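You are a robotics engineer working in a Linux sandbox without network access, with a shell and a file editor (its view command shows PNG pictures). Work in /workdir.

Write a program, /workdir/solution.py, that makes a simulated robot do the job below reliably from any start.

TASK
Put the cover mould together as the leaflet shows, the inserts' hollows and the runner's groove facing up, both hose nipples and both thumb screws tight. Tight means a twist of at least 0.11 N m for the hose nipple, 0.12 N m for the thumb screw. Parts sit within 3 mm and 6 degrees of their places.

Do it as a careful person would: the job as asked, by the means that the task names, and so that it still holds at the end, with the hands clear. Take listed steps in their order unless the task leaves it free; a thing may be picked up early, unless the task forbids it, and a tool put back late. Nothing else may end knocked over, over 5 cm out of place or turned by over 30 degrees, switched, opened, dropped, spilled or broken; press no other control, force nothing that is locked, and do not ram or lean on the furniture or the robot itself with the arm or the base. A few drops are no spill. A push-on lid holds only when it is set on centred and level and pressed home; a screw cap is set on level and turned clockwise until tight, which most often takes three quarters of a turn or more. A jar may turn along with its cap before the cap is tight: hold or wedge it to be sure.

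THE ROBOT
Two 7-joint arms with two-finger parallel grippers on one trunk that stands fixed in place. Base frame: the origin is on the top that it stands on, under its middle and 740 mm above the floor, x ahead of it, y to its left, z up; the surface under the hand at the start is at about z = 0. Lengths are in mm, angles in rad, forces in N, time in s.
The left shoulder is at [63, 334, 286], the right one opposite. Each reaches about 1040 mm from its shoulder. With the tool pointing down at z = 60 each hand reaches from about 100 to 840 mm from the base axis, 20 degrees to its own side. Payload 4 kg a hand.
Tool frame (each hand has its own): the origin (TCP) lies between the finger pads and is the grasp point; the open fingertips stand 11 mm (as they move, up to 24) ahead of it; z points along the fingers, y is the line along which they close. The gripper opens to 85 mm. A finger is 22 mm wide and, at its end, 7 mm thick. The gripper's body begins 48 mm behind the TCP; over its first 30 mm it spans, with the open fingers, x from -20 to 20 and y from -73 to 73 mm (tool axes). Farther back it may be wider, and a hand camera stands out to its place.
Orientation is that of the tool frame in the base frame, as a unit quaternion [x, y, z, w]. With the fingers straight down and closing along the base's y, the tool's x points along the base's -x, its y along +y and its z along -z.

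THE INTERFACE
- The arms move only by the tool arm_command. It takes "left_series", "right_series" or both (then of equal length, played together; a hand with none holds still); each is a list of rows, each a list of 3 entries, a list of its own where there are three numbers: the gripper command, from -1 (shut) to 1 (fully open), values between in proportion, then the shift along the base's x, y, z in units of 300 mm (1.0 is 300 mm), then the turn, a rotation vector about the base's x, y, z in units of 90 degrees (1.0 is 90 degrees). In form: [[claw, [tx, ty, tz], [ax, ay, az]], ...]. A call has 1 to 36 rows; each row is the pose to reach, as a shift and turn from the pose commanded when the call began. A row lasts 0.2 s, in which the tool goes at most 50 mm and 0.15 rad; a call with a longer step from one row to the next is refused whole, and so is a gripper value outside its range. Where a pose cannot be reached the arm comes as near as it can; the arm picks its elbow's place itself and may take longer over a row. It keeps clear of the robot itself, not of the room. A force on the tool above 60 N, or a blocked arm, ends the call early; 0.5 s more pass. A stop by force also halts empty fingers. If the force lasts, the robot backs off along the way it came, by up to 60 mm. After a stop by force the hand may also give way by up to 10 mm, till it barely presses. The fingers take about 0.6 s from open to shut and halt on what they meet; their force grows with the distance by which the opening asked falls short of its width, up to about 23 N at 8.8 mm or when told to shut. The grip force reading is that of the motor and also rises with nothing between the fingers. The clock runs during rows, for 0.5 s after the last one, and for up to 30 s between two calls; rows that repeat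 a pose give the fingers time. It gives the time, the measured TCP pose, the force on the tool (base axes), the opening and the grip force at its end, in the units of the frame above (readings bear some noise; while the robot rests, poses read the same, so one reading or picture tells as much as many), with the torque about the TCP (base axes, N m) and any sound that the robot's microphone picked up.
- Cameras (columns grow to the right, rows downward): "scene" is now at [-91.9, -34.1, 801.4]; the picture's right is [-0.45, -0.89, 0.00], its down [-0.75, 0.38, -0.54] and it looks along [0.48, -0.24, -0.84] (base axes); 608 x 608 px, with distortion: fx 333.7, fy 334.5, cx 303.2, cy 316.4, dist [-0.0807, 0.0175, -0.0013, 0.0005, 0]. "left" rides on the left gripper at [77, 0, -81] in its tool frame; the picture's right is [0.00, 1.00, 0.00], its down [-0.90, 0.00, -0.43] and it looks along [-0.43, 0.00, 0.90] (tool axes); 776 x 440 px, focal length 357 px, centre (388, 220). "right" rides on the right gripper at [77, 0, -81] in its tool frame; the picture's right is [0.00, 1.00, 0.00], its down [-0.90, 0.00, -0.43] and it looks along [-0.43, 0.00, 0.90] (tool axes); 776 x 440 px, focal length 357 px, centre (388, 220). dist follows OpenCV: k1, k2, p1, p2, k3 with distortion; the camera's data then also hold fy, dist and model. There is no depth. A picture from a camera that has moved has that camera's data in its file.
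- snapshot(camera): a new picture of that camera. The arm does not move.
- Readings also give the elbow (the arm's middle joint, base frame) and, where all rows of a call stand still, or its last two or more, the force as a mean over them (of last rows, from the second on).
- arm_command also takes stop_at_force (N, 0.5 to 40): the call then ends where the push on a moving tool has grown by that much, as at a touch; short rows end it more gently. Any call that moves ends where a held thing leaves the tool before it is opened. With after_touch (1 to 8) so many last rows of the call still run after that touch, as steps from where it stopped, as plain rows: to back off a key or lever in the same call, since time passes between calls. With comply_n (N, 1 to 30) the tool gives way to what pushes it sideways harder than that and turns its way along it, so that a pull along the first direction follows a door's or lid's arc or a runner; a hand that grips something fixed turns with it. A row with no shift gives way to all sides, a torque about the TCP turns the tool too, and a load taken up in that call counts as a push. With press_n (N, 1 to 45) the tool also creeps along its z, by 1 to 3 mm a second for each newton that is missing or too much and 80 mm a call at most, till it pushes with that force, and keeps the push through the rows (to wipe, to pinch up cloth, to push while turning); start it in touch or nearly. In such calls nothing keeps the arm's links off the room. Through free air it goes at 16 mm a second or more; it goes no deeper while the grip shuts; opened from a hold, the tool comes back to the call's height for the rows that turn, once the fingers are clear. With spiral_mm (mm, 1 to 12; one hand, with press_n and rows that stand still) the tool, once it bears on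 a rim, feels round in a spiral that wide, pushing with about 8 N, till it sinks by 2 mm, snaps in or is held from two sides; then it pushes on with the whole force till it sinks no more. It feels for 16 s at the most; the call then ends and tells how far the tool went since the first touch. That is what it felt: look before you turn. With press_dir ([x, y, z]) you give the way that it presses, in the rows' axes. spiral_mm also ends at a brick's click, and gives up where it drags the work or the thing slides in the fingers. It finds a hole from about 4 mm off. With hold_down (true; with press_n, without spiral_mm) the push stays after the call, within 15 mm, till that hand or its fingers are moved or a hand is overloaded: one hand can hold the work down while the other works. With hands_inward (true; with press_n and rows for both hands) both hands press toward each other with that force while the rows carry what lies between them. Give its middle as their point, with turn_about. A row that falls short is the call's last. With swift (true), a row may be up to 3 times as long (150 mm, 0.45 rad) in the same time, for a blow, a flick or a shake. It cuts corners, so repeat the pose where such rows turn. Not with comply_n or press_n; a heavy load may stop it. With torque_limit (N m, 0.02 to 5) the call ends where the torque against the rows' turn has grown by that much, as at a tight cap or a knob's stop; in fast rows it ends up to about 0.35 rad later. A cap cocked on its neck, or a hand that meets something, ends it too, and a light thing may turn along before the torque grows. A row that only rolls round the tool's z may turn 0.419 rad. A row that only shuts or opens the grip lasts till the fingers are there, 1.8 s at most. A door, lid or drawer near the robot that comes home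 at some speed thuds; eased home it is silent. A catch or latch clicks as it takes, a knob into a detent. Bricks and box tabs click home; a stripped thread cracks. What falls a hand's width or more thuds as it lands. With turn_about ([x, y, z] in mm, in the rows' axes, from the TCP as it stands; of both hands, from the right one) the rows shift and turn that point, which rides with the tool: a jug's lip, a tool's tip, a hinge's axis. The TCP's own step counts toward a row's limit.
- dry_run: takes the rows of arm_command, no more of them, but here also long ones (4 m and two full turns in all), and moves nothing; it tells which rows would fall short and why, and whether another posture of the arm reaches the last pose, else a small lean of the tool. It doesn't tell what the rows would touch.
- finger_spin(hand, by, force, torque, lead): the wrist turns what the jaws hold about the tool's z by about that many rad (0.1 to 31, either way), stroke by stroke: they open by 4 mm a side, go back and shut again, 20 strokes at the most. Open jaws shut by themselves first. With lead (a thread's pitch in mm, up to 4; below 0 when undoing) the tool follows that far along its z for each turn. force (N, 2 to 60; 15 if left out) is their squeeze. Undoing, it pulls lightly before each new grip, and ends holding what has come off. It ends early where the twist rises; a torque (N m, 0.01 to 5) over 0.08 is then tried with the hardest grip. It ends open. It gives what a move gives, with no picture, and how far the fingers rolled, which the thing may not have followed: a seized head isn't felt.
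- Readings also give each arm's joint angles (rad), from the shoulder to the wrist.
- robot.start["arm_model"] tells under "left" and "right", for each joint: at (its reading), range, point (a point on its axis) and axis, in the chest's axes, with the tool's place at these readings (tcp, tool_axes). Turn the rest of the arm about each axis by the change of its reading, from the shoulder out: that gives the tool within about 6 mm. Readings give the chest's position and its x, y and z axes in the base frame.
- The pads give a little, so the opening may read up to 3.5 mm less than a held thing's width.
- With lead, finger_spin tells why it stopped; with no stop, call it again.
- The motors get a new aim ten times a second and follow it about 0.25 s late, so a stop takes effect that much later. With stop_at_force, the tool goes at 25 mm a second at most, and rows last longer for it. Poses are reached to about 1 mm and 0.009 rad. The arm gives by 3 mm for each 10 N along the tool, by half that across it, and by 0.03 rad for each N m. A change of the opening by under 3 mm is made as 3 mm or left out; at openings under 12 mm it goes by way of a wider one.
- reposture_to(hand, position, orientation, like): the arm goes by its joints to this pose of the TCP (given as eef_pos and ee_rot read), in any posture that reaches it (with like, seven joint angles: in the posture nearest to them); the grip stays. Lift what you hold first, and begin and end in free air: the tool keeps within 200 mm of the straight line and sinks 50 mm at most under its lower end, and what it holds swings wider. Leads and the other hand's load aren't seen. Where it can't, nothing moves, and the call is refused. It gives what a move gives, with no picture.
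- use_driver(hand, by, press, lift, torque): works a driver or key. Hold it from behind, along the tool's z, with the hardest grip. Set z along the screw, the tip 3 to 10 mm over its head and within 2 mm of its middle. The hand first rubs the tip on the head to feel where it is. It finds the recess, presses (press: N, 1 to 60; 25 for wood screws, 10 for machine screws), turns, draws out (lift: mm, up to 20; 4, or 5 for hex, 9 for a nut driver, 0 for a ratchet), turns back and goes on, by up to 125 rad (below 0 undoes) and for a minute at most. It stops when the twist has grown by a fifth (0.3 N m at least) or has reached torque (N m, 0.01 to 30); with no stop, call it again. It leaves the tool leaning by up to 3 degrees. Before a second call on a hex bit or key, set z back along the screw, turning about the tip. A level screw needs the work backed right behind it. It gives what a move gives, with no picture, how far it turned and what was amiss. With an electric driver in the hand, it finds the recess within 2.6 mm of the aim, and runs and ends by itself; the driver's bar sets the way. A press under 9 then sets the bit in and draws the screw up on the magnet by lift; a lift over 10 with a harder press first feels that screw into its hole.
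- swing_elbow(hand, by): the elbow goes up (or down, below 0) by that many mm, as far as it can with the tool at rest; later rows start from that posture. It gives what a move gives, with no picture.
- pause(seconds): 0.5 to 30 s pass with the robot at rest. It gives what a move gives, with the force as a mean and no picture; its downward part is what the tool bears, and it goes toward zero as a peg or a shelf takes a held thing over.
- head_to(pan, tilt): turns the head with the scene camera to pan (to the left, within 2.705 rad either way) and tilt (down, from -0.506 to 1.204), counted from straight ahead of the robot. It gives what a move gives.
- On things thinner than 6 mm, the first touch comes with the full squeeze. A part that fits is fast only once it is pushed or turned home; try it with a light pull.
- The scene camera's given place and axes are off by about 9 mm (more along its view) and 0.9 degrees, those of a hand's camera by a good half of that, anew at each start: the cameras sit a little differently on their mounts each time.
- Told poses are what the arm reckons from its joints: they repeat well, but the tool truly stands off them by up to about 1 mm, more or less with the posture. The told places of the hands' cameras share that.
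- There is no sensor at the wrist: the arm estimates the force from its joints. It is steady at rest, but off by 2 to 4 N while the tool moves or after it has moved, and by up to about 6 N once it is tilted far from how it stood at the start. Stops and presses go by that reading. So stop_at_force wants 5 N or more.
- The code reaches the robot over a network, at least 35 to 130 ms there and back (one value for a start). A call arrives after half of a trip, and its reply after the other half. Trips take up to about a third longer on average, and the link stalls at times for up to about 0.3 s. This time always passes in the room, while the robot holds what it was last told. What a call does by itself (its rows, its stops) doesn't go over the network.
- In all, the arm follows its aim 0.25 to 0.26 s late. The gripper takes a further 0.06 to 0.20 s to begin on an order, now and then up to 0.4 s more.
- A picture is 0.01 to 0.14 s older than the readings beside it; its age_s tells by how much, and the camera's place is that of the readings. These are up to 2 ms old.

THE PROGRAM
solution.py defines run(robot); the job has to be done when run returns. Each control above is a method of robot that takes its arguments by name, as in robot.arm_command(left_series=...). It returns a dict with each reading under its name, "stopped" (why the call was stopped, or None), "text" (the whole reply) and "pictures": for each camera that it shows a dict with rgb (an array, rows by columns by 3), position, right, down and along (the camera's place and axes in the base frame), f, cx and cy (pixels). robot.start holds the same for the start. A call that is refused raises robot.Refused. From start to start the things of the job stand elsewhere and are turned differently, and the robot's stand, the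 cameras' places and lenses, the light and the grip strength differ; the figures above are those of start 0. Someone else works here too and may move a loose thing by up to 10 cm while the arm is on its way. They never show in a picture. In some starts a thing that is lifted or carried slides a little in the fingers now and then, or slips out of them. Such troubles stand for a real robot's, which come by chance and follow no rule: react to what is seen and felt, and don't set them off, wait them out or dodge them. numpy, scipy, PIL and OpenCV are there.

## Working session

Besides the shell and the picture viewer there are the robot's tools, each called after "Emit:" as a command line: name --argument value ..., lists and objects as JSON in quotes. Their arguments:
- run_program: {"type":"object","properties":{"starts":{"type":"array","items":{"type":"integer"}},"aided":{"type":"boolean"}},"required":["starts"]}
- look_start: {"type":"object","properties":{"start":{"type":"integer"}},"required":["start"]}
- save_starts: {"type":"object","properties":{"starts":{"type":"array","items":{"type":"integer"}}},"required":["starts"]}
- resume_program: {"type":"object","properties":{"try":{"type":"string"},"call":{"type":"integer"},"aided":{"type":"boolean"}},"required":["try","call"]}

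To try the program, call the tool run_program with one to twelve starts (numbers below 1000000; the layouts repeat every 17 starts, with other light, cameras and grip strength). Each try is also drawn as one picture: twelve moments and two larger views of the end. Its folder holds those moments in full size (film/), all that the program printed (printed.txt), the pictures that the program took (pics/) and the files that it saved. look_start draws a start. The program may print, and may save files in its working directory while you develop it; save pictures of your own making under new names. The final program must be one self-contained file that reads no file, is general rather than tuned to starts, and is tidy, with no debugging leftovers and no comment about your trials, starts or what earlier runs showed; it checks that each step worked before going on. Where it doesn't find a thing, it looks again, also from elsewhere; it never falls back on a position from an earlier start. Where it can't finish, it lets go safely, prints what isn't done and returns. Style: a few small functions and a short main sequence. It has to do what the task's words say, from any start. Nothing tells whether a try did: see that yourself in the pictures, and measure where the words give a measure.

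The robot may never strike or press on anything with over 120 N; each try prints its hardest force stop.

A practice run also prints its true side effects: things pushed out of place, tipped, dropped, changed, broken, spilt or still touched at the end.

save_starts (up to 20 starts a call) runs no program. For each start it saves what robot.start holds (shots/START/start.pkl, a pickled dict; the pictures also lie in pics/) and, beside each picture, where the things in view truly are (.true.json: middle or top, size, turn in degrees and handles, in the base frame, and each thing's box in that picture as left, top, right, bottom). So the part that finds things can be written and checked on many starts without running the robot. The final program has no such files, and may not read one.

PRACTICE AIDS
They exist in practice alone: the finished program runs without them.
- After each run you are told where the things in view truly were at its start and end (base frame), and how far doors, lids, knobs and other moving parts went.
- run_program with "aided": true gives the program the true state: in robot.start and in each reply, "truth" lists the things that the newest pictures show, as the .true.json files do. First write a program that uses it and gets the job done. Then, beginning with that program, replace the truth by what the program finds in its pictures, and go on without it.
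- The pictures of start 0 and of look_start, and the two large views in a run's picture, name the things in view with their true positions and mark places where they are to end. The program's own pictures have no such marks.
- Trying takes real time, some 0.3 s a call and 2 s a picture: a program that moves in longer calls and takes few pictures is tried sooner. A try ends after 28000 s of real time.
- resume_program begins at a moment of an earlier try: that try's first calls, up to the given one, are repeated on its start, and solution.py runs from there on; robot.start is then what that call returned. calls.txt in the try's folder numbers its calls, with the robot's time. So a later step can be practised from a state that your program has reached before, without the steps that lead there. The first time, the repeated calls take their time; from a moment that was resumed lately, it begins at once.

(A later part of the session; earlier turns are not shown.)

```bash
cd /workdir/dev/src && cat d_find.py e_bench.py
```

```text
# ---------------------------------------------------------------- finding

class Patch:
    """A patch of one picture."""

    def __init__(self, view, mask):
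        self.view, self.pixels = view, np.argwhere(mask)[:, ::-1]
        self.border = (cv2.dilate(mask.astype(np.uint8), np.ones((7, 7))) > mask).nonzero()
        self.spot = view.ground(self.pixels.mean(0), 20)[0]
        self.distance = norm(self.spot - view.eye)
        self.area = len(self.pixels) * ((self.spot - view.eye) @ view.T[:3, 2] / view.f) ** 2

    def frame(self, z):
        """Middle and direction of the patch, if what it shows is at the height z."""
        points = self.view.ground(self.pixels, z)[:, :2].astype(np.float32)
        middle, _, angle = cv2.minAreaRect(points)
        return pose((*middle, 0), np.radians(angle))

    def share(self, mask):
        return mask[self.pixels[:, 1], self.pixels[:, 0]].mean()

    def is_cut(self):
        return self.share(self.view.rim) > 0


def patches(view, mask, thinnest=3):
    mask = cv2.morphologyEx(mask.astype(np.uint8), cv2.MORPH_OPEN, np.ones((thinnest, thinnest)))
    count, labels, stats, _ = cv2.connectedComponentsWithStats(mask)
    return [Patch(view, labels == k) for k in range(1, count) if 60 < stats[k, 4] < 90000]


def find_base(view):
    """The mould base, from its two blue blocks; None if the view doesn't show it."""
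    blocks = [p.frame(30) for p in patches(view, view.colours["blue"]) if 500 < p.area < 3500]
    found = []
    for a, b in product(blocks, blocks):
        x, y = (b - a)[:2, 3]
        if y > 0 and abs(apart(a, b) - 230) < 25:
            guess = Thing(BASE, pose((a + b)[:3, 3] / 2, np.arctan2(-x, y)))
            found.append(fit(slid(guess, [view], [], 12), [view], []))
    return max((base for base in found if base.score > 0.4), key=lambda t: t.score, default=None)


def find_bounds(views, bases, free):
    """Walls round the mat that has been seen and some free balls, and the leaflet behind the base."""
    xs, ys = np.arange(-100, 1100, 4.0), np.arange(-1200, 1200, 4.0)
    cells = np.dstack([*np.meshgrid(xs, ys), np.zeros((len(ys), len(xs)))])
    mat = np.zeros(cells.shape[:2], np.uint8)
    for view in views:
        seen = sampled(view.colours["mat"].astype(np.uint8), view.project(cells))
        seen[norm(cells - view.eye, axis=2) > 1.8 * view.eye[2]] = 0
        mat |= cv2.morphologyEx(seen, cv2.MORPH_OPEN, np.ones((5, 5)))
    across, ahead = ys[mat.sum(1) > 20], xs[mat.sum(0) > 20]
    x, y, _, radius = (free * (1, 1, 1, 0.8)).T
    bounds = [Thing(WALL, pose((0, min(*across, *(y - radius), -420) - 3, 0), -PI / 2)),
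              Thing(WALL, pose((0, max(*across, *(y + radius), 600), 0), PI / 2)),
              Thing(WALL, pose((max(*ahead, *(x + radius), 600), 0, 0)))]
    for base in bases:
        inside, around = (cv2.boxFilter(mat, cv2.CV_32F, size, normalize=False)
                          for size in ((25, 103), (35, 115)))
        behind = (xs > base.T[0, 3] + 150) & (np.abs(ys - base.T[1, 3]) < 150)[:, None]
        gap = np.where(behind, around - 4 * inside, -1e9)
        row, column = np.unravel_index(gap.argmax(), gap.shape)
        bounds.append(Thing(LEAFLET, pose((xs[column] - 58, ys[row], 0), pitch=-LEAFLET_SLOPE)))
    return bounds


def guesses(shape, rest, frame):
    """A shape resting one way with its middle over a frame, at all turns that look different."""
    steps = 1 if shape.round and abs(rest[2, 2]) > 0.99 else 48
    return [Thing(shape, frame @ pose(yaw=k * PI / 24) @ rest) for k in range(steps)]


def best_fit(things, views, others, span, free=(X, Y, YAW)):
    """The one of some guesses that fits the views best."""
    things = sorted((slid(t, views, others, span) for t in things), key=lambda t: -t.score)
    return max((fit(t, views, others, free) for t in things[:len(free)]), key=lambda t: t.score)


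def merit(thing):
    return thing.score * thing.evidence ** 0.5 * (1.3 if thing.upright else 1)


def explain(patch, shape, rest, views, others):
    """How a shape that rests one way best accounts for a patch."""
    top = placed(rest, shape.hull[:, :3])[:, 2].max()
    thing = best_fit(guesses(shape, rest, patch.frame(0.75 * top)), views, others, 15)
    thing.score *= min(1.15 * patch.share(patch.view.covered([thing], 5)), 1)
    thing.score *= Solids(others).gap(placed(thing.T, shape.hull[:, :3])).min() > -4
    return thing


def showing(views, point, others):
    """The three nearest views that show a point."""
    views = [v for v in views if norm(v.eye - point) < 450 and v.shows(point[None], others)[0]]
    return sorted(views, key=lambda view: norm(view.eye - point))[:3]


def identify(patch, shapes, views, others, upright):
    """The thing that a patch shows, as the nearest views see it; or None."""
    views = [patch.view] + [v for v in showing(views, patch.spot, others) if v is not patch.view][:2]
    found = [explain(patch, shape, rest, views, others)
             for shape in shapes for rest in shape.rests[:1 if upright else None]
             if 0.15 < patch.area / shape.radius ** 2 < 4.5
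             and patch.share(patch.view.colours[shape.colour]) > 0.3]
    DBG(patch, found)  #D
    least = 0.6 if upright else 0.33
    return max((t for t in found if t.score > least and t.evidence > 20), key=merit, default=None)


def strays(views, known, fixtures):
    """The patches on the mat that no known thing explains, the best seen first."""
    solids, found = Solids(fixtures), []
    for view in views:
        pixels = np.dstack(np.meshgrid(*(np.arange(1.5, n, 4) for n in view.size)))
        floor = view.ground(pixels.reshape(-1, 2), 1)
        off = solids.hide(floor, view.eye) | (norm(floor - view.eye, axis=1) > 1.7 * view.eye[2])
        off = np.kron(off.reshape(pixels.shape[:2]), np.ones((4, 4), bool))
        unknown = ~(view.colours["mat"] | view.covered(known + view.fingers, 7))
        found += [patch for thinnest in (3, 7) for patch in patches(view, unknown & ~off, thinnest)
                  if unknown[patch.border].mean() < 0.4]
    return sorted(found, key=lambda patch: patch.distance + 300 * patch.is_cut())


KIT = {PLATE: 1, RACK: 1, STAND: 1, RUNNER: 1, INSERT: 4, NIPPLE: 2, PILLAR: 4, BUSH: 4,
       SPRUE: 1, RING: 1, SCREW: 2}
ROUND = [(0, 0), (170, 0), (190, -260), (10, -260), (-170, -260), (-170, 0), (-170, 260),
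         (10, 260), (190, 260)]
STRAIGHT_DOWN = 0.44


class Bench:
    """The things on the bench as far as they have been seen, and the arms that work there."""

    def __init__(self, robot):
        self.arms = [Arm(robot, "right"), Arm(robot, "left")]
        self.active = None
        self.free = np.vstack([arm.balls() for arm in self.arms])
        self.body = [Thing(TABLE, pose()), Thing(MAST, pose())]
        self.body += [Thing(ARM_FOOT, pose((*arm.links.shoulder[:2], 0))) for arm in self.arms]
        self.bounds, self.mould, self.loose, self.overviews, self.tried = [], [], [], [], []

    @property
    def base(self):
        return self.mould[0]

    def known(self, *without):
        return [thing for thing in self.mould + self.loose if thing not in without]

    def missing(self):
        have = [thing.shape for thing in self.known() + [a.held for a in self.arms if a.held]]
        return [shape for shape in KIT if have.count(shape) < KIT[shape]]

    def other(self, arm):
        return self.arms[arm is self.arms[0]]

    def room(self, arm, *without):
        """What an arm has to keep clear of once the other one is parked."""
        other = self.other(arm)
        q = self.berths(other)[0][1] if other is self.active else other.q
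        things = self.body + self.bounds + self.known(*without)
        return Room(things, other.links.balls(q, other.hand()))

    def berths(self, arm):
        """Poses and postures in which an arm is out of the way, the best first."""
        room = Room(self.body + self.bounds, self.other(arm).balls())
        shoulder, found = pose((*arm.links.shoulder[:2], 0)), []
        for bearing in np.sign(shoulder[1, 3]) * np.arange(1.4, -0.5, -0.2):
            T = shoulder @ pose(yaw=bearing) @ pose((270, 0, 340), roll=PI)
            q = arm.reach(room, [T], hand_balls(85) + (0, 0, 0, 15))
            if q is not None:
                found.append((T, q))
        return found + [(arm.aim, arm.q)]

    def use(self, arm):
        """Parks the other arm, if it has been at work."""
        other = self.other(arm)
        if self.active is other:
            for T, _ in self.berths(other):
                if other.travel(self.room(other), T):
                    break
        self.active = arm
        if self.mould and not arm.camera.calibrated:
            self.calibrate(arm)

    def approach(self, arm, tool, height):
        """Brings an arm's tool to some height above a pose."""
        self.use(arm)
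        if not arm.travel(self.room(arm), raised(tool, height), height):
            raise Trouble(f"the {arm.name} arm has no clear way")

    def look(self, target, distance, arms=None, yaw=None, pitch=STRAIGHT_DOWN):
        """A list of one view of a point, from as near the wanted side as can be; else empty."""
        fixtures, options = Solids(self.body + self.bounds), []
        for arm, a, b in product(arms or self.arms, np.arange(-8, 8) * PI / 8, np.arange(-2, 4) * 0.22):
            T = pose(yaw=a, pitch=PI + b)
            T = stepped(T, target - placed(T @ MOUNT, (0, -0.1 * distance, distance)))
            q = arm.links.posture(T, 0)
            if q is not None and q[1] > -0.2 and abs(q[0]) < 1.9 and fixtures.gap(np.linspace(target, (T @ MOUNT)[:3, 3], 9)[2:]).min() > 0:
                effort = 0.15 * np.abs(q - arm.q).max() if yaw is None else 1 - np.cos(a - yaw)
                options.append((abs(b - pitch) + effort + (arm is not self.active), arm, T))
        rooms = {arm: self.room(arm) for arm in self.arms}
        for _, arm, T in sorted(options, key=lambda option: option[0]):
            if arm.reach(rooms[arm], [T], arm.hand() + (0, 0, 0, 10)) is not None:
                self.use(arm)
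                if arm.travel(self.room(arm), T):
                    return [arm.view()]
        return []

    def overview(self, target, distance, **options):
        """A look from high up, which also shows where the walls and the leaflet are."""
        views = self.look(np.array(target), distance, **options)
        self.overviews += views
        self.bounds = find_bounds(self.overviews, self.mould[:1], self.free)
        return views

    def find_mould(self):
        right, left = self.arms
        for arm, x, y, yaw in [(left, 300, 300, 0), (right, 300, -250, 0), (right, 300, -30, 1),
                               (right, 300, -500, -1), (right, 450, -250, 2), (left, 450, 150, -2)]:
            for view in self.overview((x, y, 0), 520, arms=[arm], yaw=yaw):
                base = find_base(view)
                if base:
                    self.mould, self.bounds = [base], find_bounds(self.overviews, [base], self.free)
                    return
        raise Trouble("the mould base is nowhere to be seen")

    def calibrate(self, arm):
        """Learns how an arm's camera sits on its mount, from views of the mould."""
        mark = [thing for thing in self.mould if thing.shape in (BASE, PLATE)][-1]
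        views, seen, arm.camera.calibrated = [], mark, True
        for x, y, distance, yaw, pitch in [(0, 0, 330, 0, STRAIGHT_DOWN), (0, 80, 240, 1.6, 0.22),
                                           (0, -80, 190, -1.6, 0), (50, 0, 170, -0.3, 0),
                                           (0, -60, 170, 1.9, 0)]:
            target = placed(seen.T, (x, y, mark.shape.height))
            views += self.look(target, distance, [arm], yaw, pitch)
            if len(views) == 1:
                turns = [Thing(mark.shape, seen.T @ pose(yaw=a)) for a in np.arange(-3, 4) * 0.015]
                seen = best_fit(turns, views, self.known(mark), 36)
            seen = fit(seen, views, self.known(mark), camera=arm.camera,
                       reaches=(14, 10, 8, 6, 4, 3, 2, 2, 1.5)[4 * (len(views) == 1):])
        print('calib', arm.name, len(views), seen.T[:3, 3], round(heading(seen.T), 4), round(seen.score, 2), d6(pose(), arm.camera.fix))  #D
        if seen.score < 0.5:
            arm.camera.fix, arm.camera.calibrated = np.eye(4), False
            raise Trouble(f"the {arm.name} camera's views of the mould don't agree")
        if len(self.mould) == 1:
            mark.T = seen.T

    def survey(self, yaw=None):
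        """Looks all round the mould base and notes what lies there."""
        views = []
        for spot in ROUND:
            views += self.overview(placed(self.base.T, (*spot, 10)), 330, yaw=yaw)
        self.update(views)

    def look_round(self, point, distance):
        """Views of a point from three sides."""
        views = self.look(point, distance)
        for view, change in product(views[:], (1.2, -1.2)):
            views += self.look(point, distance, None, heading(view.tool) + PI + change, 0)
        return views

    def update(self, views):
        """Forgets the things that are no longer in their places, and notes missing ones."""
        for thing in self.loose[:]:
            near = showing(views, thing.middle, self.known(thing) + self.body + self.bounds)
            if sum(300 / norm(view.eye - thing.middle) for view in near) > 1.2:
                seen = fit(thing, near, self.known(thing))
                if seen.score < 0.2:
                    print('  gone', thing.shape.name, thing.middle, round(seen.score, 2), len(near), TRUE(thing.shape, thing.T @ pose(thing.shape.middle)))  #D
                    self.loose.remove(thing)
        self.notice(views, [PLATE, RACK])
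        for rack, socket in product([t for t in self.loose if t.shape is RACK], SOCKETS):
            pillar = Thing(PILLAR, rack.T @ pose(socket))
            if PILLAR in self.missing() and all(apart(t.T, pillar.T) > 10 for t in self.known(rack)):
                pillar = best_fit([pillar], views, self.known(), 4)
                self.add(pillar if pillar.score > 0.45 and pillar.evidence > 25 else None)
        self.notice(views, list(KIT)[2:])

    def notice(self, views, shapes):
        """Notes the things on the mat: first those that plainly stand upright, then the rest."""
        found = strays(views, self.known(), self.body + self.bounds)
        for upright in (True, False):
            wanted, tried = [shape for shape in shapes if shape in self.missing()], []
            for patch in found if wanted else ():
                if (sum(norm(patch.spot - spot) < 20 for spot in tried) < 3
                        and patch.share(patch.view.covered(self.known(), 7)) < 0.5):
                    tried.append(patch.spot)
                    self.add(identify(patch, wanted, views, self.known() + self.bounds, upright))

    def add(self, thing):
        """Notes a thing; of more than the kit has of its kind, the least likely is dropped."""
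        if thing:
            self.loose.append(thing)
            if len(self.overviews) > 11 or len(self.mould) > 1: print('  found', thing.shape.name, thing.middle, thing.T[:3, 2], round(thing.score, 2), TRUE(thing.shape, thing.T @ pose(thing.shape.middle)))  #D
            if sum(t.shape is thing.shape for t in self.known()) > KIT[thing.shape]:
                alike = [t for t in self.loose if t.shape is thing.shape]
                self.loose.remove(min(alike, key=merit))
```

```bash
cd /workdir/dev/src && cat f_plan.py g_work.py
```

```text
# ---------------------------------------------------------------- planning

# The heights between which the fingers may hold each part so that it can still go home.
HOLDS = {RUNNER: (18, 30), INSERT: (18, 30), NIPPLE: (8, 19), PILLAR: (36, 57), PLATE: (8, 20),
         BUSH: (8, 18), SPRUE: (20, 29), RING: (0, 10), SCREW: (18, 30)}
HOVER = 48


@dataclass(eq=False)
class Grip:
    cost: float
    width: float
    T: np.ndarray  # the tool in the part's frame
    short: float  # how far the fingers keep the part from going home


@dataclass(eq=False)
class Move:
    arm: Arm
    part: Thing
    grip: Grip
    opening: float
    take: np.ndarray  # the turn about its own axis at which the part is taken
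    goal: np.ndarray  # the part's pose at the end


def symmetries(shape):
    return [pose(yaw=a) for a in np.arange(0, 2 * PI, PI / 12 if shape.round else PI)]


def grips(shape):
    """The ways to hold a part, the simplest first. The hand leans about its closing line only."""
    low, high = HOLDS[shape]
    _, _, _, a, b, _, r = max((s for s in shape.solids if abs(s[2] - low - 3) < s[5]), key=lambda s: s[3])
    sides = [0] if shape.round else np.arange(0, PI, PI / 8 if r else PI / 2)
    leans = [(lean, 6 * (lean > 0.2), 0) for lean in (0, 0.1, 0.2, 0.3, 0.45, 0.6)]
    leans += product((0.8, 1.0), (6, 3, 0, -3), (0, 3, 6))
    found = []
    for side, (lean, shift, short), s, flip in product(sides, leans, SIDES, (0, 1)):
        z = low + 1.2 + (11 - shift) * np.sin(lean) - short
        if high - z > 4.4 and (lean or s > 0):
            width = 2 * (a if side else b)
            middle = pose((0, 0, (low + high) / 2))
            T = middle @ pose(roll=PI * flip) @ inv(middle) @ pose((0, 0, z), side, PI + s * lean)
            cost = lean + short / 20 - (high - z) / 100 + width / 500 + flip
            found.append(Grip(cost, width, T @ pose((s * shift, 0, -fingertip(width))), short))
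    return sorted(found, key=lambda grip: grip.cost)


def rough_grips(part):
    """Ways to hold a part from above however it lies, only to take it elsewhere on the mat."""
    x, y, _ = min(part.T[:3, :3].T[::-1], key=lambda axis: abs(axis[2]) > 0.9)
    across = np.array(list(product((-7, 0, 7), np.arange(-45, 45, 0.5), (-3, -8))))
    solids, found = Solids([part]), []
    for yaw, lean, shift, z in product((0, PI / 2, PI, -PI / 2), (0, -0.3, 0.3, -0.6, 0.6),
                                       (0, -6, 6, -11, 11, -22, 22), (-5, -2, 2, 7)):
        tips = pose(part.middle + (0, 0, z), np.arctan2(y, x) + yaw) @ pose((shift, 0, 0), pitch=PI + lean)
        inside = across[solids.gap(placed(tips, across)) < 0, 1]
        if len(inside) > 30 and np.ptp(inside) < 78 and (z < 0 or yaw % PI or not part.shape.round):
            width = np.ptp(inside) + 0.5
            tool = tips @ pose((0, (inside.min() + inside.max()) / 2, -fingertip(width)))
            cost = abs(lean) + abs(shift) / 40 + z / 40 + width / 300
            found.append(Grip(cost, width, inv(part.T) @ tool, 0))
    return sorted(found, key=lambda grip: grip.cost)


def ways_to(arm, room, T, shape, grip, opening):
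    """The turns of a part at T with which an arm can grip it: (cost, turn, posture)."""
    found, hand = [], hand_balls(opening)
    for twist in symmetries(shape):
        tool = T @ twist @ grip.T
        corners = placed(tool, [(11 * s, 0, fingertip(grip.width)) for s in SIDES])
        if tool[2, 2] < -0.5 and abs(tool[2, 1]) < 0.2 and corners[:, 2].min() > 0.7:
            q = arm.reach(room, [raised(tool, HOVER), tool], hand)
            if q is not None:
                near = max(0, 15 - room.spare(placed_balls(tool, hand[hand[:, 3] > 10])).min())
                over = max(0, -tool[1, 3] * np.sign(arm.links.shoulder[1]) - 150)
                found.append((0.1 * near + over / 50 + abs(q[2]) + 0.1 * q[6] ** 2, twist, q))
    return found


def plan(bench, parts, goals, choice):
    """The simplest move, with a choice of grips, that takes one of the parts to one of the goals."""
    shape, best, least = parts[0].shape, None, np.inf
    rooms = {(arm, part): bench.room(arm, part) for arm in bench.arms for part in parts}
    for grip, ((arm, part), room) in product(choice, rooms.items()):
        fixed = 10 * grip.cost + 2 * (arm is not bench.active) + 2 * (not arm.camera.calibrated)
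        fixed += sum(1.5 + 3 * np.allclose(grip.T, move.grip.T)
                     for move in bench.tried if move.arm is arm and move.part is part)
        if fixed >= least:
            continue
        for gap in (14, 7):
            opening = min(grip.width + gap, 85)
            takes = ways_to(arm, room, part.T, shape, grip, opening)
            if takes:
                break
        for goal in goals if takes else ():
            puts = ways_to(arm, room, raised(goal, grip.short), shape, grip, grip.width + 8)
            for (a, take, p), (b, put, q) in product(takes, puts):
                eye = goal @ put @ grip.T @ MOUNT
                cost = (fixed + a + b + (gap < 10) + apart(eye, bench.base.T) / 80
                        + 0.3 * np.abs(p - q).max() + 0.15 * np.abs(p - arm.q).max())
                if cost < least:
                    best, least = Move(arm, part, grip, opening, take, goal @ put), cost
    return best


def free_spots(bench, shape):
    """Spots on the mat with room all round, the best first."""
    things = Solids(bench.known() + bench.body[1:] + bench.bounds)
    grid = np.array(list(product(range(-160, 161, 20), range(-340, 341, 20), [15])))
    spots = placed(bench.base.T, grid)
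    room = np.minimum(things.gap(spots) - shape.radius, 50)
    reach = np.min([norm((spots - arm.links.shoulder)[:, :2], axis=1) for arm in bench.arms], axis=0)
    found = []
    for k in np.argsort(0.05 * norm(grid, axis=1) - room - 0.3 * reach.clip(0, 300)):
        T = pose((*spots[k, :2], 0))
        if room[k] > 5 and all(apart(T, other) > 120 for other in found):
            found.append(T)
    return found[:6]


def halts(spot, rest):
    return [spot @ pose(yaw=k * PI / 4) @ rest for k in range(8)]


def detour(bench, part, goal):
    """A move that lays a part elsewhere on the mat, if possible so that it can go on to goal."""
    shape, any_move = part.shape, None
    ways = [(rest, grips(shape)) for rest in shape.rests[:2] if rest[2, :3] @ part.T[2, :3] > -0.5]
    ways.append((shape.resting(part.T), rough_grips(part)))
    for (rest, choice), spot in product(ways, free_spots(bench, shape)):
        goals = halts(spot, rest)
        while goals and (move := plan(bench, [part], goals, choice)):
            if plan(bench, [Thing(shape, move.goal)], [goal], grips(shape)):
                return move
            any_move = any_move or move
            goals = [T for T in goals if not any(np.allclose(T @ s, move.goal) for s in symmetries(shape))]
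    return any_move


# ---------------------------------------------------------------- handling

@dataclass(eq=False)
class Seat:
    shape: Shape
    host: Shape  # what its place is measured from
    spot: np.ndarray  # the part's pose in the host's frame
    depth: float  # how far above its place the part meets the first rim
    pitch: float = 0.0  # of its thread


SEATS = (
    [Seat(RUNNER, BASE, pose((0, 0, 12)), 18)]
    + [Seat(INSERT, BASE, pose((*p, 12)), 18) for p in POCKETS]
    + [Seat(NIPPLE, BASE, pose((*p, 22)), 8, 1.25) for p in PORTS]
    + [Seat(PILLAR, BASE, pose((*p, 12)), 18) for p in CORNERS]
    + [Seat(PLATE, BASE, pose((0, 0, 42)), 30)]
    + [Seat(BUSH, PLATE, pose((*p, 0)), 30) for p in CORNERS]
    + [Seat(SPRUE, PLATE, pose(), 20), Seat(RING, PLATE, pose((0, 0, 20)), 10)]
    + [Seat(SCREW, RING, pose((*p, -8)), 18, 0.8) for p in TAPS])
LEAD_IN = 4.5  # how far above its place a threaded part stands before it is turned
TIGHT = 0.2  # N m


def host_of(bench, seat):
    return next(thing for thing in bench.mould if thing.shape is seat.host)


def take(bench, move):
    """Picks a part up, after a last look at it and its neighbours."""
    arm, part, grip = move.arm, move.part, move.grip
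    arm.opening = move.opening
    bench.approach(arm, part.T @ move.take @ grip.T, HOVER)
    view = arm.view()
    seen = best_fit([part], [view], bench.known(part), 8)
    print('  pre', d6(part.T, seen.T), round(seen.score, 2))  #D
    if seen.score < 0.33:
        bench.loose.remove(part)
        raise Trouble(f"the {part.shape.name} is no longer where it was")
    part.T = seen.T @ move.take
    tool = part.T @ grip.T
    bench.update([view])
    if bench.room(arm, part).spare(placed_balls(tool, arm.hand())).min() < -2:
        raise Trouble(f"something is in the way at the {part.shape.name}")
    arm.glide(line(arm.aim, tool, 10) + [tool], stop_at_force=8)
    arm.grip(0)
    bench.loose = [thing for thing in bench.loose if thing is not part]
    if abs(arm.width - grip.width) > 3:
        raise Trouble(f"the grip on the {part.shape.name} reads {arm.width:.0f} mm")
    held = inv(grip.T)
    held[[0, 2], 3] = (inv(arm.T) @ part.T)[[0, 2], 3]
    arm.held = Thing(part.shape, held)
    arm.rise(HOVER)


def in_hand(arm, view, others):
    """The held part as a view shows it; it may have slid between the pads."""
    held = Thing(arm.held.shape, view.tool @ arm.held.T)
    firm = fit(held, [view], others, frame=view.tool)
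    pads = view.tool @ pose((0, 0, fingertip(arm.width) - 5))
    tried = [Thing(held.shape, pads @ pose((0, 0, z), pitch=a) @ inv(pads) @ held.T)
             for z, a in product((0, 3, 6, 9), np.arange(-8, 9) * 0.08)]
    tried = sorted((slid(t, [view], others, 4) for t in tried), key=lambda t: -t.score)
    loose = max((fit(t, [view], others, (X, Y, Z, PITCH), (6, 4, 3, 2, 2, 1.5), view.tool)
                 for t in tried[:4]), key=lambda t: t.score)
    print('  hand', *[(step_between(arm.held.T @ pose(held.shape.middle), inv(view.tool) @ g.T @ pose(held.shape.middle)) * [1, 1, 1, 57.3, 57.3, 57.3], round(float(g.score), 2)) for g in (firm, loose)], arm.width, [(placed(inv(view.tool), c) - placed(arm.held.T, held.shape.middle), t) for c, y, t in TRUE(held.shape, held.T)])  #D
    if firm.score > max(0.33, 0.75 * loose.score) and norm(firm.middle - held.middle) < 1.8:
        return firm
    if loose.score < 0.33:
        raise Trouble(f"the {held.shape.name} can't be made out in the fingers")
    print('  SLID')  #D
    arm.held.T = inv(view.tool) @ loose.T
    return loose


def host_in(views, bench, seat, *hiding):
    """The pose of a seat's host as some views show it, or as it is known if they show too little."""
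    host = host_of(bench, seat)
    seen = best_fit([host], views, bench.known(host) + list(hiding), 3)
    print('  host', d6(host.T, seen.T)[[0, 1, 5]], round(seen.score, 2), round(seen.evidence))  #D
    return seen.T if seen.score > 0.4 and seen.evidence > 15 else host.T


def push_home(arm, home, feel):
    """Presses the held part down, feeling round for the hole where it bears on a rim."""
    for force, options in [(8, {})] + [(15, {"spiral_mm": 2.5})] * 2 * feel:
        arm.press(force, arm.T[2, 3] - home[2, 3], **options)
        print('  pressed', options, step_between(home, arm.T) * [1, 1, 1, 57, 57, 57], arm.force, arm.width)  #D
        if arm.T[2, 3] - home[2, 3] < 1.5:
            return True
    return False


def let_go(arm):
    arm.grip(arm.width + 8)
    arm.held = None
    arm.rise(HOVER)


def put(bench, move, seat):
    """Carries the held part to its seat, aims by one picture of both, and pushes it in."""
    arm, spot = move.arm, inv(host_of(bench, seat).T) @ move.goal
    home = move.goal @ inv(arm.held.T)
    bench.approach(arm, home, seat.depth + 20)
    for _ in range(3):
        view = arm.view()
        part = in_hand(arm, view, [])
        home = host_in([view], bench, seat, part) @ spot @ inv(part.T) @ view.tool
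        if norm(step_between(arm.aim, home)[3:]) > 0.06:
            bench.approach(arm, home, seat.depth + 20)
            continue
        above = raised(home, seat.depth + 2)
        arm.glide(line(arm.aim, above, 5) + [above])
        if push_home(arm, raised(home, max(move.grip.short, LEAD_IN * (seat.pitch > 0))), seat.shape is not PLATE):
            return let_go(arm)
        arm.glide(line(arm.aim, raised(home, seat.depth + 20), 5))
    raise Trouble(f"the {seat.shape.name} doesn't go in")


def seated(bench, seat, view, height):
    """The part at some height above its place; if one view doesn't show it so, three more decide."""
    due = Thing(seat.shape, host_of(bench, seat).T @ raised(seat.spot, height))
    place = host_in([view], bench, seat, due) @ raised(seat.spot, height)
    seen = best_fit([Thing(seat.shape, place)], [view], bench.known(), 3)
    print('  seat', d6(place, seen.T)[[0, 1, 5]], round(seen.score, 2), TRUE(seat.shape, place))  #D
    if seen.score > 0.4 and apart(place, seen.T) < 1.5:
        return seen
    views = bench.look_round(placed(place, (0, 0, seat.shape.height)), 120 + seat.shape.radius)
    place = host_in(views, bench, seat, due) @ raised(seat.spot, height)
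    askew = [Thing(seat.shape, stepped(place, (0, 0, z, a, b, 0)))
             for z in np.arange(-height, seat.depth + 4, 4) for a, b in product((0, -0.2, 0.2), repeat=2)]
    seen = best_fit(askew, views, bench.known(), 6, range(6))
    print('  second look', d6(place, seen.T), round(seen.score, 2), TRUE(seat.shape, place))  #D
    if seen.score > 0.35:
        if norm(seen.middle - placed(place, seat.shape.middle)) < 2.4 and seen.T[2, 2] > np.cos(0.085):
            return seen
        bench.add(seen)
    raise Trouble(f"the {seat.shape.name} doesn't sit in its place")


def set_down(bench, arm, goals):
    """Sets the held part on the mat, at the first of some poses that the arm can reach."""
    shape, grip = arm.held.shape, Grip(0, arm.width, inv(arm.held.T), 0)
    for goal in goals:
        ways = ways_to(arm, bench.room(arm), goal, shape, grip, arm.width + 8)
        for _, twist, _ in sorted(ways, key=lambda way: way[0])[:2]:
            tool = goal @ twist @ grip.T
            if arm.travel(bench.room(arm), raised(tool, 25), 25):
                arm.rows(line(arm.aim, raised(tool, -2), 4), stop_at_force=5)
                let_go(arm)
                return bench.update(bench.look_round(placed(goal, shape.middle), 220))
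    raise Trouble(f"there is no place to set the {shape.name} down")


def turning_pose(bench, shape, place):
    """The arm and its pose, as upright as can be, in which it can roll round a threaded part."""
    width = grips(shape)[0].width
    hand = hand_balls(width + 12)
    for lean, arm in product(np.arange(0, 0.25, 0.03), sorted(bench.arms, key=lambda a: a is not bench.active)):
        point = placed(place, (0, 0, HOLDS[shape][0] + 5 + 15 * lean))
        x, y, _ = point - arm.links.shoulder
        frame, room, ways = pose(point, np.arctan2(y, x), lean), bench.room(arm), []
        for yaw in np.arange(0, 2 * PI, PI / 8):
            tool = frame @ pose(yaw=yaw, pitch=PI) @ pose((0, 0, 4 - fingertip(width)))
            stroke = [tool @ pose(yaw=a) for a in np.arange(-0.4, 3.3, 0.2)]
            q = arm.reach(room, [raised(tool, HOVER), tool], hand)
            path = q is not None and arm.links.follow(q, stroke)
            if path and room.lets_pass([arm.links.balls(posture, hand) for posture in path]):
                ways.append((abs(q[2]) + abs(q[6] + path[-1][6]), tool))
        if ways:
            return arm, min(ways, key=lambda way: way[0])[1]
    raise Trouble(f"neither hand can turn the {shape.name}")


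def tighten(bench, seat):
    """Turns a part that stands in its thread till it is down and takes the tightening twist."""
    place = host_of(bench, seat).T @ seat.spot
    arm, tool = turning_pose(bench, seat.shape, place)
    print('  turning', arm.name, 'lean %.2f' % np.arccos(-tool[2, 2]))  #D
    width, tight = grips(seat.shape)[0].width, False
    for _ in range(7):
        arm.opening = width + 12
        bench.approach(arm, tool, HOVER)
        view = arm.view()
        home = host_in([view], bench, seat) @ seat.spot
        part = max((fit(Thing(seat.shape, raised(home, z)), [view], bench.known(), [Z])
                    for z in (0, 2, 4, 6)), key=lambda t: t.score)
        height = part.T[2, 3] - home[2, 3]
        print('  height %.1f %.2f' % (height, part.score), TRUE(seat.shape, home))  #D
        if tight and height < 2.5:
            return seated(bench, seat, view, height)
        seated(bench, seat, view, np.clip(height, 0, LEAD_IN))
        aim = raised(home @ inv(place) @ tool, np.clip(height - 1, 0, 3))
        bench.approach(arm, tool, HOVER)
        arm.glide(line(arm.aim, aim, 10) + [aim], stop_at_force=8)
        reply = arm.call("finger_spin", aim, hand=arm.name, by=16, force=15, torque=TIGHT, lead=seat.pitch)
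        print('  spun', step_between(aim, arm.T)[[0, 1, 2, 5]], arm.q[[2, 6]], [k for k in reply if 'roll' in k])  #D
        tight = "twist" in (reply["stopped"] or "")
        arm.grip(width + 12)
        arm.rise(HOVER)
    raise Trouble(f"the {seat.shape.name} doesn't get tight")


def locate(bench, shape):
    """The loose parts of a shape; where none is known, the bench is searched again."""
    for yaw in (None, 1.6, -1.6):
        if not any(thing.shape is shape for thing in bench.loose):
            print('  survey for', shape.name, [(t['centre'], t['tilt']) for t in SPY.seen.get(shape.name, [])])  #D
            bench.survey(yaw)
    parts = [thing for thing in bench.loose if thing.shape is shape]
    if not parts:
        raise Trouble(f"no {shape.name} is to be seen")
    return parts


def fetch(bench, seat):
    """Picks up a part for a seat, first laying it down another way if it can't go there as it lies."""
    goal = host_of(bench, seat).T @ seat.spot
    for _ in range(4):
        parts = locate(bench, seat.shape)
        direct = plan(bench, parts, [goal], grips(seat.shape))
        move = direct or next(filter(None, (detour(bench, part, goal) for part in parts)), None)
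        if not move:
            break
        print('==' if direct else '=>', seat.shape.name, move.arm.name, move.part.middle, move.part.T[2, 2].round(1), 'lean %.2f' % np.arccos(-move.grip.T[2, 2]), 'w', move.grip.width, '#', SPY.n)  #D
        bench.tried.append(move)
        take(bench, move)
        if direct:
            return move
        set_down(bench, move.arm, [move.goal])
    raise Trouble(f"the {seat.shape.name} can't be taken to its place as it lies")


def fill(bench, seat):
    """Takes a part to a seat and checks that it sits there."""
    move = fetch(bench, seat)
    put(bench, move, seat)
    part = tighten(bench, seat) if seat.pitch else seated(bench, seat, move.arm.view(), 0)
    bench.mould.append(part)


def recover(bench):
    """Frees the hand after a step that went wrong, and looks at what lies there now."""
    arm = bench.active
    point = np.array((*arm.T[:2, 3], 10))
    if arm.held and arm.width > 3:
        spots = free_spots(bench, arm.held.shape)
        set_down(bench, arm, [T for rest in arm.held.shape.rests for spot in spots for T in halts(spot, rest)])
    elif arm.opening == 0:
        arm.held = None
        arm.grip(arm.width + 14)
    bench.update(bench.look_round(point, 240))


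def persist(bench, step, *arguments):
    """Tries a step a few times over; tells whether it worked."""
    for attempt in range(5):
        try:
            if attempt:
                recover(bench)
            step(bench, *arguments)
            return True
        except Trouble as trouble:
            print("TROUBLE", trouble, bench.active.T[:3, 3], bench.active.width, '#', SPY.n)
            if 'to be seen' in str(trouble): break  #D
    return False


def get_ready(bench):
    bench.find_mould()
    bench.use(min(bench.arms, key=lambda arm: norm(arm.links.shoulder - bench.base.middle)))
    bench.survey()
    print('missing', [s.name for s in bench.missing()], [(t.shape.name, t.middle.round(), round(float(t.score), 2)) for t in bench.loose if t.score < .45 or not t.upright], '#', SPY.n)  #D


def run(robot):
    robot.head_to(pan=2.5, tilt=0)  #D
    bench = Bench(robot)
    persist(bench, get_ready)
    for seat in SEATS:
        if not persist(bench, fill, seat):
            print("NOT DONE", seat.shape.name)
            if seat.shape in (PLATE, RING, INSERT): break
```

```bash
cd /workdir/dev && cat src/spy.py h.py v.py && ls ../runs ../runs/011* | head -60
```

```text
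# ---- dev only
import pickle, time, traceback
np.set_printoptions(precision=2, suppress=True, linewidth=170)
import builtins, re
_log = []
def print(*a):
    t = ' '.join(str(x) for x in a)
    for p, q in [(r"the (right|left) tool went since the first touch:", ''), (r"stopped in row \d+ \((right|left) hand\): ", ''), ('it sank and bears again, or is held from two sides', 'SANK'), ('; the commanded pose is now the measured one', ''), (r", 'press_dir': \[0, 0, -1\]", ''), (r'(?<=\S) +', ' '), (r"\{'hand.*?\}", ''), ('the twist at the wrist rose to the torque asked for', 'TWIST'), ('the force on the tool changed.*tool got', 'TOUCH'), (r'-?\b0\.(?=[ \]])', '0'), ('array', '')]: t = re.sub(p, q, t)
    _log.append(t)
def d6(a, b): return step_between(pose(), inv(a) @ b) * [1, 1, 1, 57.3, 57.3, 57.3]
def DBG(g, f):
    f = sorted(f, key=lambda t: -t.score)
    if f and (.25 < f[0].score < .5 or f[0].score > .3 and not f[0].upright): print('   ?', g.spot[:2].round(), int(g.area), [(t.shape.name + ('' if t.upright else '*'), round(float(t.score), 2)) for t in f[:3]])
def TRUE(shape, T): return [(t['centre'], t['yaw'], t['tilt']) for t in SPY.truth or [] if t['name'] == shape.name and norm(T[:2, 3] - t['centre'][:2]) < 18]
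def inhand(arm, view, others):
    h = Thing(arm.held.shape, view.tool @ arm.held.T); out = []
    for free in ((X, Y, YAW), (X, Y, Z, PITCH)):
        g = fit(h, [view], others, free=free, frame=view.tool); d = step_between(arm.held.T @ pose(h.shape.middle), inv(view.tool) @ g.T @ pose(h.shape.middle)) * [1, 1, 1, 57.3, 57.3, 57.3]; out += [d[list(free)], round(g.score, 2)]
    print('  hand', *out, 'w', arm.width, [(placed(inv(view.tool), c) - placed(arm.held.T, h.shape.middle), t) for c, y, t in TRUE(h.shape, h.T)])
class Spy:
    def __init__(s, r): s.r = r; s.start = r.start; s.Refused = r.Refused; s.t = 0; s.n = 0; s.last = dict(r.start); s.shots = []; s.calls = []; s.seen = {}; s.truth = []
    def __getattr__(s, n):
        def f(**k):
            r = getattr(s.r, n)(**k); s.n += 1
            if n == 'snapshot':
                h = k['camera']; p = dict(r['pictures'][h], tp=np.array(s.last[h + '_eef_pos']), w=s.last[h + '_gripper_width'], hand=h, n=s.n, truth=r.get('truth'))
                p['png'] = cv2.imencode('.png', p.pop('rgb'))[1]; s.shots.append(p); s.truth = r.get('truth')
                for t in s.truth or []: s.seen[t['name']] = [u for u in s.truth if u['name'] == t['name']]
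            if 't' in r and n != 'snapshot':
                s.calls.append((s.n, n, k, {a: b for a, b in r.items() if a not in ('pictures', 'text', 'truth')})); s.last.update(r)
                extra = [l for l in r['text'].split('\n') if not l.startswith(('t:', 'left_', 'right_', 'chest', 'head', 'truth', 'right joints', 'left joints'))]
                if extra or r['stopped']: print('   #%d' % s.n, n, {a: b for a, b in k.items() if 'series' not in a and a not in ('like','position','orientation')}, '%.1fs' % (r['t'] - s.t), extra)
                s.t = r['t']
            return r
        return f
_run = run
def run(robot):
    global SPY
    SPY = Spy(robot)
    try:
        _run(SPY)
    except Exception:
        print(traceback.format_exc()); builtins.print(traceback.format_exc()[-150:])
    print('robot time', SPY.t, 'calls', SPY.n, 'pictures', len(SPY.shots), 'cpu', round(time.process_time()))
    builtins.print('; '.join(l[:70] for l in _log if l.startswith(('NOT DONE', 'robot time'))))
    open('log.txt', 'w').write('\n'.join(_log) + '\n')
    pickle.dump(SPY.calls, open('calls.pkl', 'wb'))
    pickle.dump(SPY.shots, open('shots.pkl', 'wb'))
"""offline harness: loads the dev build"""
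import sys,types,json,time,numpy as np
from fake import Fake
from u import *
S=types.ModuleType('S'); sys.modules['S']=S; exec(open('/workdir/dev/all.py').read()+open('/workdir/dev/src/spy.py').read(),S.__dict__); del S.print
globals().update({k:v for k,v in S.__dict__.items() if k[0]!='_'})
S.SPY=types.SimpleNamespace(truth=[],n=0,seen={})
def truth(s): return json.load(open(f'/workdir/shots/{s%17}/pics/000_scene.true.json'))['things']
def baseof(s):
    pil=[t['centre'] for t in truth(s) if t['name']=='guide pillar'][0]; return Thing(BASE,pose((pil[0]-10,pil[1]+193,0)))
def setup(run,n=16):
    s=int(run.split('start')[1]); P=load(run); b=Bench(Fake(s%17,S)); cams={a.name:a.camera for a in b.arms}
    def mk(p):
        if 'rgb' not in p: p['rgb']=cv2.imdecode(p['png'],1)
        v=View(p,p['tp'],p['w'],cams[p['hand']]); v.n=p.get('n'); v.truth=p.get('truth'); return v
    V=[mk(p) for p in P[:n]]
    base=fit(baseof(s),[v for v in V if v.camera is cams['right']],[],reaches=(14,10,8,6,4,3,2,2,1.5),camera=cams['right'])
    b.mould=[base]; b.bounds=find_bounds(V,[base],b.free)
    return b,V,lambda n:mk(next(p for p in P if p['n']>=n))
def show(v,things,box=None,s=1,others=()):
    im=v.rgb.clip(0,255).astype('u1')
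    if box is not None: im=zoom(im,*box,s)
    for t in things:
        u=v.edges_of(t,[o for o in others if o is not t])[1]
        if box is not None: u=(u-box[:2]+box[2])*s+(s-1)/2
        for a in u: cv2.circle(im,tuple(int(round(k*16)) for k in a),8,(255,0,255),-1,cv2.LINE_AA,4)
    return im
# v.py run n1 n2 ... : montage of the pictures taken at (or just after) these call numbers
import sys
from u import *
S=loadp(sys.argv[1]); ns=[int(a) for a in sys.argv[2:]]
P=[next((p for p in S if p['n']>=n),S[-1]) for n in ns]; k=1 if len(P)<=4 else .66
grid([cv2.resize(p['rgb'],None,fx=k,fy=k,interpolation=cv2.INTER_AREA) for p in P],cols=2 if len(P)<=4 else 3,labels=[(p['n'],p['tp'].round().tolist()) for p in P])
../runs:
002_start7
003_start7
004_start7
005_start0
005_start1
005_start16
005_start2
005_start3
005_start4
005_start5
005_start8
005_start9
006_start0
006_start7
007_start0
007_start10
007_start12
007_start7
008_start10
008_start7
009_start10
009_start17
009_start18
009_start19
009_start20
009_start21
009_start22
009_start23
009_start24
009_start25
010_start19
011_start10
011_start20
011_start21
011_start22

../runs/011_start10:
calls.pkl
calls.txt
film
film.png
log.txt
pics
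printed.txt
shots.pkl
solution.py

../runs/011_start20:
calls.pkl
calls.txt
film
film.png
log.txt
pics
printed.txt
shots.pkl
solution.py

../runs/011_start21:
```

```bash
cd /workdir/dev && cat sim.py
```

```text
"""logic/planner test: kinematic robot, perfect perception. sim.py seed... (seed>=100: parts shuffled, >=200: toppled too)"""
from h import *
import builtins, traceback
SH={s.name:s for s in KIT}
def world(seed):
    s=seed%17; rng=np.random.default_rng(seed); base=baseof(s); B=base.T
    W=[Thing(RACK,B@pose((-15.5,-268,0)))]
    bounds=[Thing(WALL,B@pose((0,-417,0),yaw=-PI/2)),Thing(WALL,pose((0,1300,0),yaw=PI/2)),Thing(WALL,B@pose((436,0,0))),Thing(LEAFLET,B@pose((237,0,0),pitch=-LEAFLET_SLOPE))]
    for t in truth(s):
        if t['name'] in SH and (seed<100 or t['name'] in('top plate','guide pillar')):
            sh=SH[t['name']]; W.append(Thing(sh,pose(t['centre'],np.radians(t['yaw']+90))@pose(-sh.middle)))
    body=[Thing(MAST,pose()),Thing(ARM_FOOT,pose((63,334,0))),Thing(ARM_FOOT,pose((63,-334,0)))]
    for sh in KIT:
        while sum(t.shape is sh for t in W)<KIT[sh]:
            y=rng.uniform(-40,395) if sh in(RUNNER,INSERT) else rng.uniform(-395,40)
            rest=sh.rests[rng.integers(len(sh.rests)) if seed>=200 and rng.random()<.5 else 0]
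            t=Thing(sh,B@pose((rng.uniform(-260,260),y,0),rng.uniform(0,7))@rest)
            if t.middle[0]>0 and Solids(W+[base]+bounds+body).gap(placed(t.T,sh.hull[:,:3])).min()>12: W.append(t)
    return base,bounds,W,body
class SimRobot(Fake):
    def __init__(s,seed):
        super().__init__(seed%17,S); s.base,s.bounds,s.W,s.body=world(seed); s.held={}; s.worst=99; s.sw=0
    def T(s,h): return s.L[h].forward(s.q[h])[0]
    def head_to(s,**k): pass
    def after(s,h):
        if h in s.held: t,rel,w=s.held[h]; t.T=s.T(h)@rel; s.st[h+'_gripper_width']=w
        b=s.L[h].balls(s.q[h],hand_balls(s.st[h+'_gripper_width'])); s.worst=min(s.worst,(Solids(s.bounds).gap(b[:,:3])-b[:,3])[b[:,3]>10].min()); s.sw=max(s.sw,abs(s.q[h][2]))
        if s.worst<0 and '-d' in sys.argv: raise ValueError(str((s.q[h],s.T(h)[:3,3])))
        return s.upd(h)
    def reposture_to(s,hand,**k): super().reposture_to(hand,**k); return s.after(hand)
    def finger_spin(s,hand,**k):
        T=s.T(hand); t=min(s.W,key=lambda t:norm(t.middle-placed(T,(0,0,20)))+99*(t.shape not in(NIPPLE,SCREW))); z=22 if t.shape is NIPPLE else 54
        t.T[2,3]=max(z,t.T[2,3]-2.5); al=s.L[hand].excess; s.L[hand].excess=lambda q:0*q; s.q[hand]=s.L[hand].follow(s.q[hand],[T@pose(yaw=a) for a in np.linspace(0,2.82,20)])[-1]; s.L[hand].excess=al; s.st['t']+=60
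        return dict(s.after(hand),stopped='twist' if t.T[2,3]==z else None,text='fingers rolled: 1.0',**{'fingers rolled':1.})
    def arm_command(s,left_series=None,right_series=None,**k):
        h='left' if left_series else 'right'; rows=left_series or right_series; w0=s.st[h+'_gripper_width']
        if 'press_n' in k and h in s.held:
            t=s.held[h][0]; z={RUNNER:12,INSERT:12,NIPPLE:26,PILLAR:12,PLATE:42,BUSH:42,SPRUE:42,RING:62,SCREW:58}[t.shape]; rows=[[-1,[0,0,(z-t.T[2,3])/300],[0,0,0]]]
        super().arm_command(**{h+'_series':rows}); T=s.T(h)
        if rows[-1][0]==-1 and h not in s.held and w0>5:
            p=placed(T,[(0,0,18)]); t=min(s.W,key=lambda t:Solids([t]).gap(p)[0]+norm(t.middle-p)/10); l=placed(inv(T)@t.T,t.shape.hull[:,:3])
            s.held[h]=(t,inv(T)@t.T,44 if t.shape is PLATE else np.ptp(l[:,1]))
        if rows[-1][0]>-1: s.held.pop(h,None)
        return s.after(h)
class SimView(View):
    def __init__(s,arm):
        s.camera,s.f,s.centre,s.tool,s.size=arm.camera,357,np.array([388.,220]),arm.T,np.array([776,440]); o=arm.width
        s.fingers=[Thing(FINGER,s.tool@pose(yaw=a)@pose((0,o/2,fingertip(o)))) for a in(0,PI)]; s.mat=None
    @property
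    def colours(s):
        if s.mat is None:
            px=np.dstack(np.meshgrid(*(np.arange(1.5,n,4) for n in s.size))); fl=s.ground(px.reshape(-1,2),.5)
            m=~Solids(RB.W+RB.bounds+RB.body+[RB.base]+s.fingers).hide(fl,s.eye)&(fl[:,0]>-60); s.mat=np.kron(m.reshape(px.shape[:2]),np.ones((4,4),bool))
        return dict(mat=s.mat)
def sfit(thing,views,others,free=(),*a,**k):
    t=min([t for t in RB.W+[RB.base] if t.shape is thing.shape],key=lambda t:norm(t.middle-thing.middle))
    if norm(t.middle-thing.middle)>10 or not views or t.T[:3,2]@thing.T[:3,2]<.99: return Thing(thing.shape,thing.T)
    if t.shape is BASE: return Thing(BASE,t.T,.9,100)
    return Thing(t.shape,stepped(thing.T,t.middle-thing.middle),.9,100)
S.fit=sfit; S.slid=lambda t,v,o,s:sfit(t,v,o); S.Arm.view=lambda a:SimView(a)
S.find_base=lambda v:Thing(BASE,RB.base.T) if v.shows(placed(RB.base.T,[(0,135,31),(0,-135,31)]),[]).all() else None
def notice(b,views,shapes):
    for t in RB.W:
        if t.shape in shapes and t.shape in b.missing() and all(k.shape is not t.shape or norm(k.middle-t.middle)>8 for k in b.known()) and showing(views,t.middle,b.bounds+b.body) and t not in [h[0] for h in RB.held.values()]: b.loose.append(Thing(t.shape,t.T.copy(),.9,100))
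S.Bench.notice=notice
V='-v' in sys.argv
import signal
def alarm(*a): raise TimeoutError
signal.signal(signal.SIGALRM,alarm)
_tr=S.Arm.travel
def tr(a,room,goal,*k):
    t=time.time(); q=a.q; ok=_tr(a,room,goal,*k)
    if not ok: S.print('NOWAY',a.name,q,a.T[:3,3],goal[:3,3],'%.1f'%(time.time()-t))
    if not ok and '-d' in sys.argv:
        L=a.links; P=Pilot(L,a.hand(),room); start=a.aim
        def why(path):
            if not path: return 'X'
            B=np.array([L.balls(x,a.hand()) for x in path]); sp=room.spare(B); i,j=np.unravel_index(sp.argmin(),sp.shape)
            return 'ok' if sp.min()>-3 else '%d@%d/%d b%d%s'%(sp.min(),i,len(B),j,'S' if room.solids.gap(B[i,j,None,:3])[0]-1.15*B[i,j,3]<-3 else 'A')
        print('to',goal[:3,3],'other',room.other[8,:3].round())
        for lift in LIFTS[::2]:
            level=min(start[2,3],goal[2,3])+lift; top,over=(raised(T,max(level-T[2,3],0)) for T in(start,goal)); po=L.posture(over,0); ri=L.follow(q,[start]+line(start,top))
            print('  ',lift,'rise',why(ri),po is not None and ('fall',why(L.follow(po,[over]+line(over,goal))),'beyond',bool(L.follow(po,[over]+line(over,raised(goal,-sum(k))))),ri and why(sweep(ri[-1],po))))
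        raise TimeoutError
    return ok
S.Arm.travel=tr
for seed in [int(a) for a in sys.argv[1:] if a[0]!='-']:
    RB=SimRobot(seed); log=[]; S.print=lambda *a:(log.append(' '.join(map(str,a))),V and str(a[0])[0]!=' ' and builtins.print(*a)); t0=time.time()
    signal.alarm(100 if V else 250)
    try: S._run(RB)
    except Exception: log.append('TROUBLE '+' '.join(f'{f.name}:{f.lineno}' for f in traceback.extract_tb(sys.exc_info()[2]))+' File '+repr(sys.exc_info()[1]))
    print(seed,'t %d'%RB.st['t'],'cpu %d'%(time.time()-t0),'rep',RB.nrep,'left',sum(' left ' in l for l in log if l[:2]=='=='),'wall %d'%RB.worst,'swivel %.1f'%RB.sw,sum(l[:2]=='=>' for l in log),'NOTDONE',sum(l[:8]=='NOT DONE' for l in log),[l[:130] if 'File' not in l else l for l in log if l[0] not in ' =' and not l.startswith(('calib','missing []'))][:2],flush=True)
```

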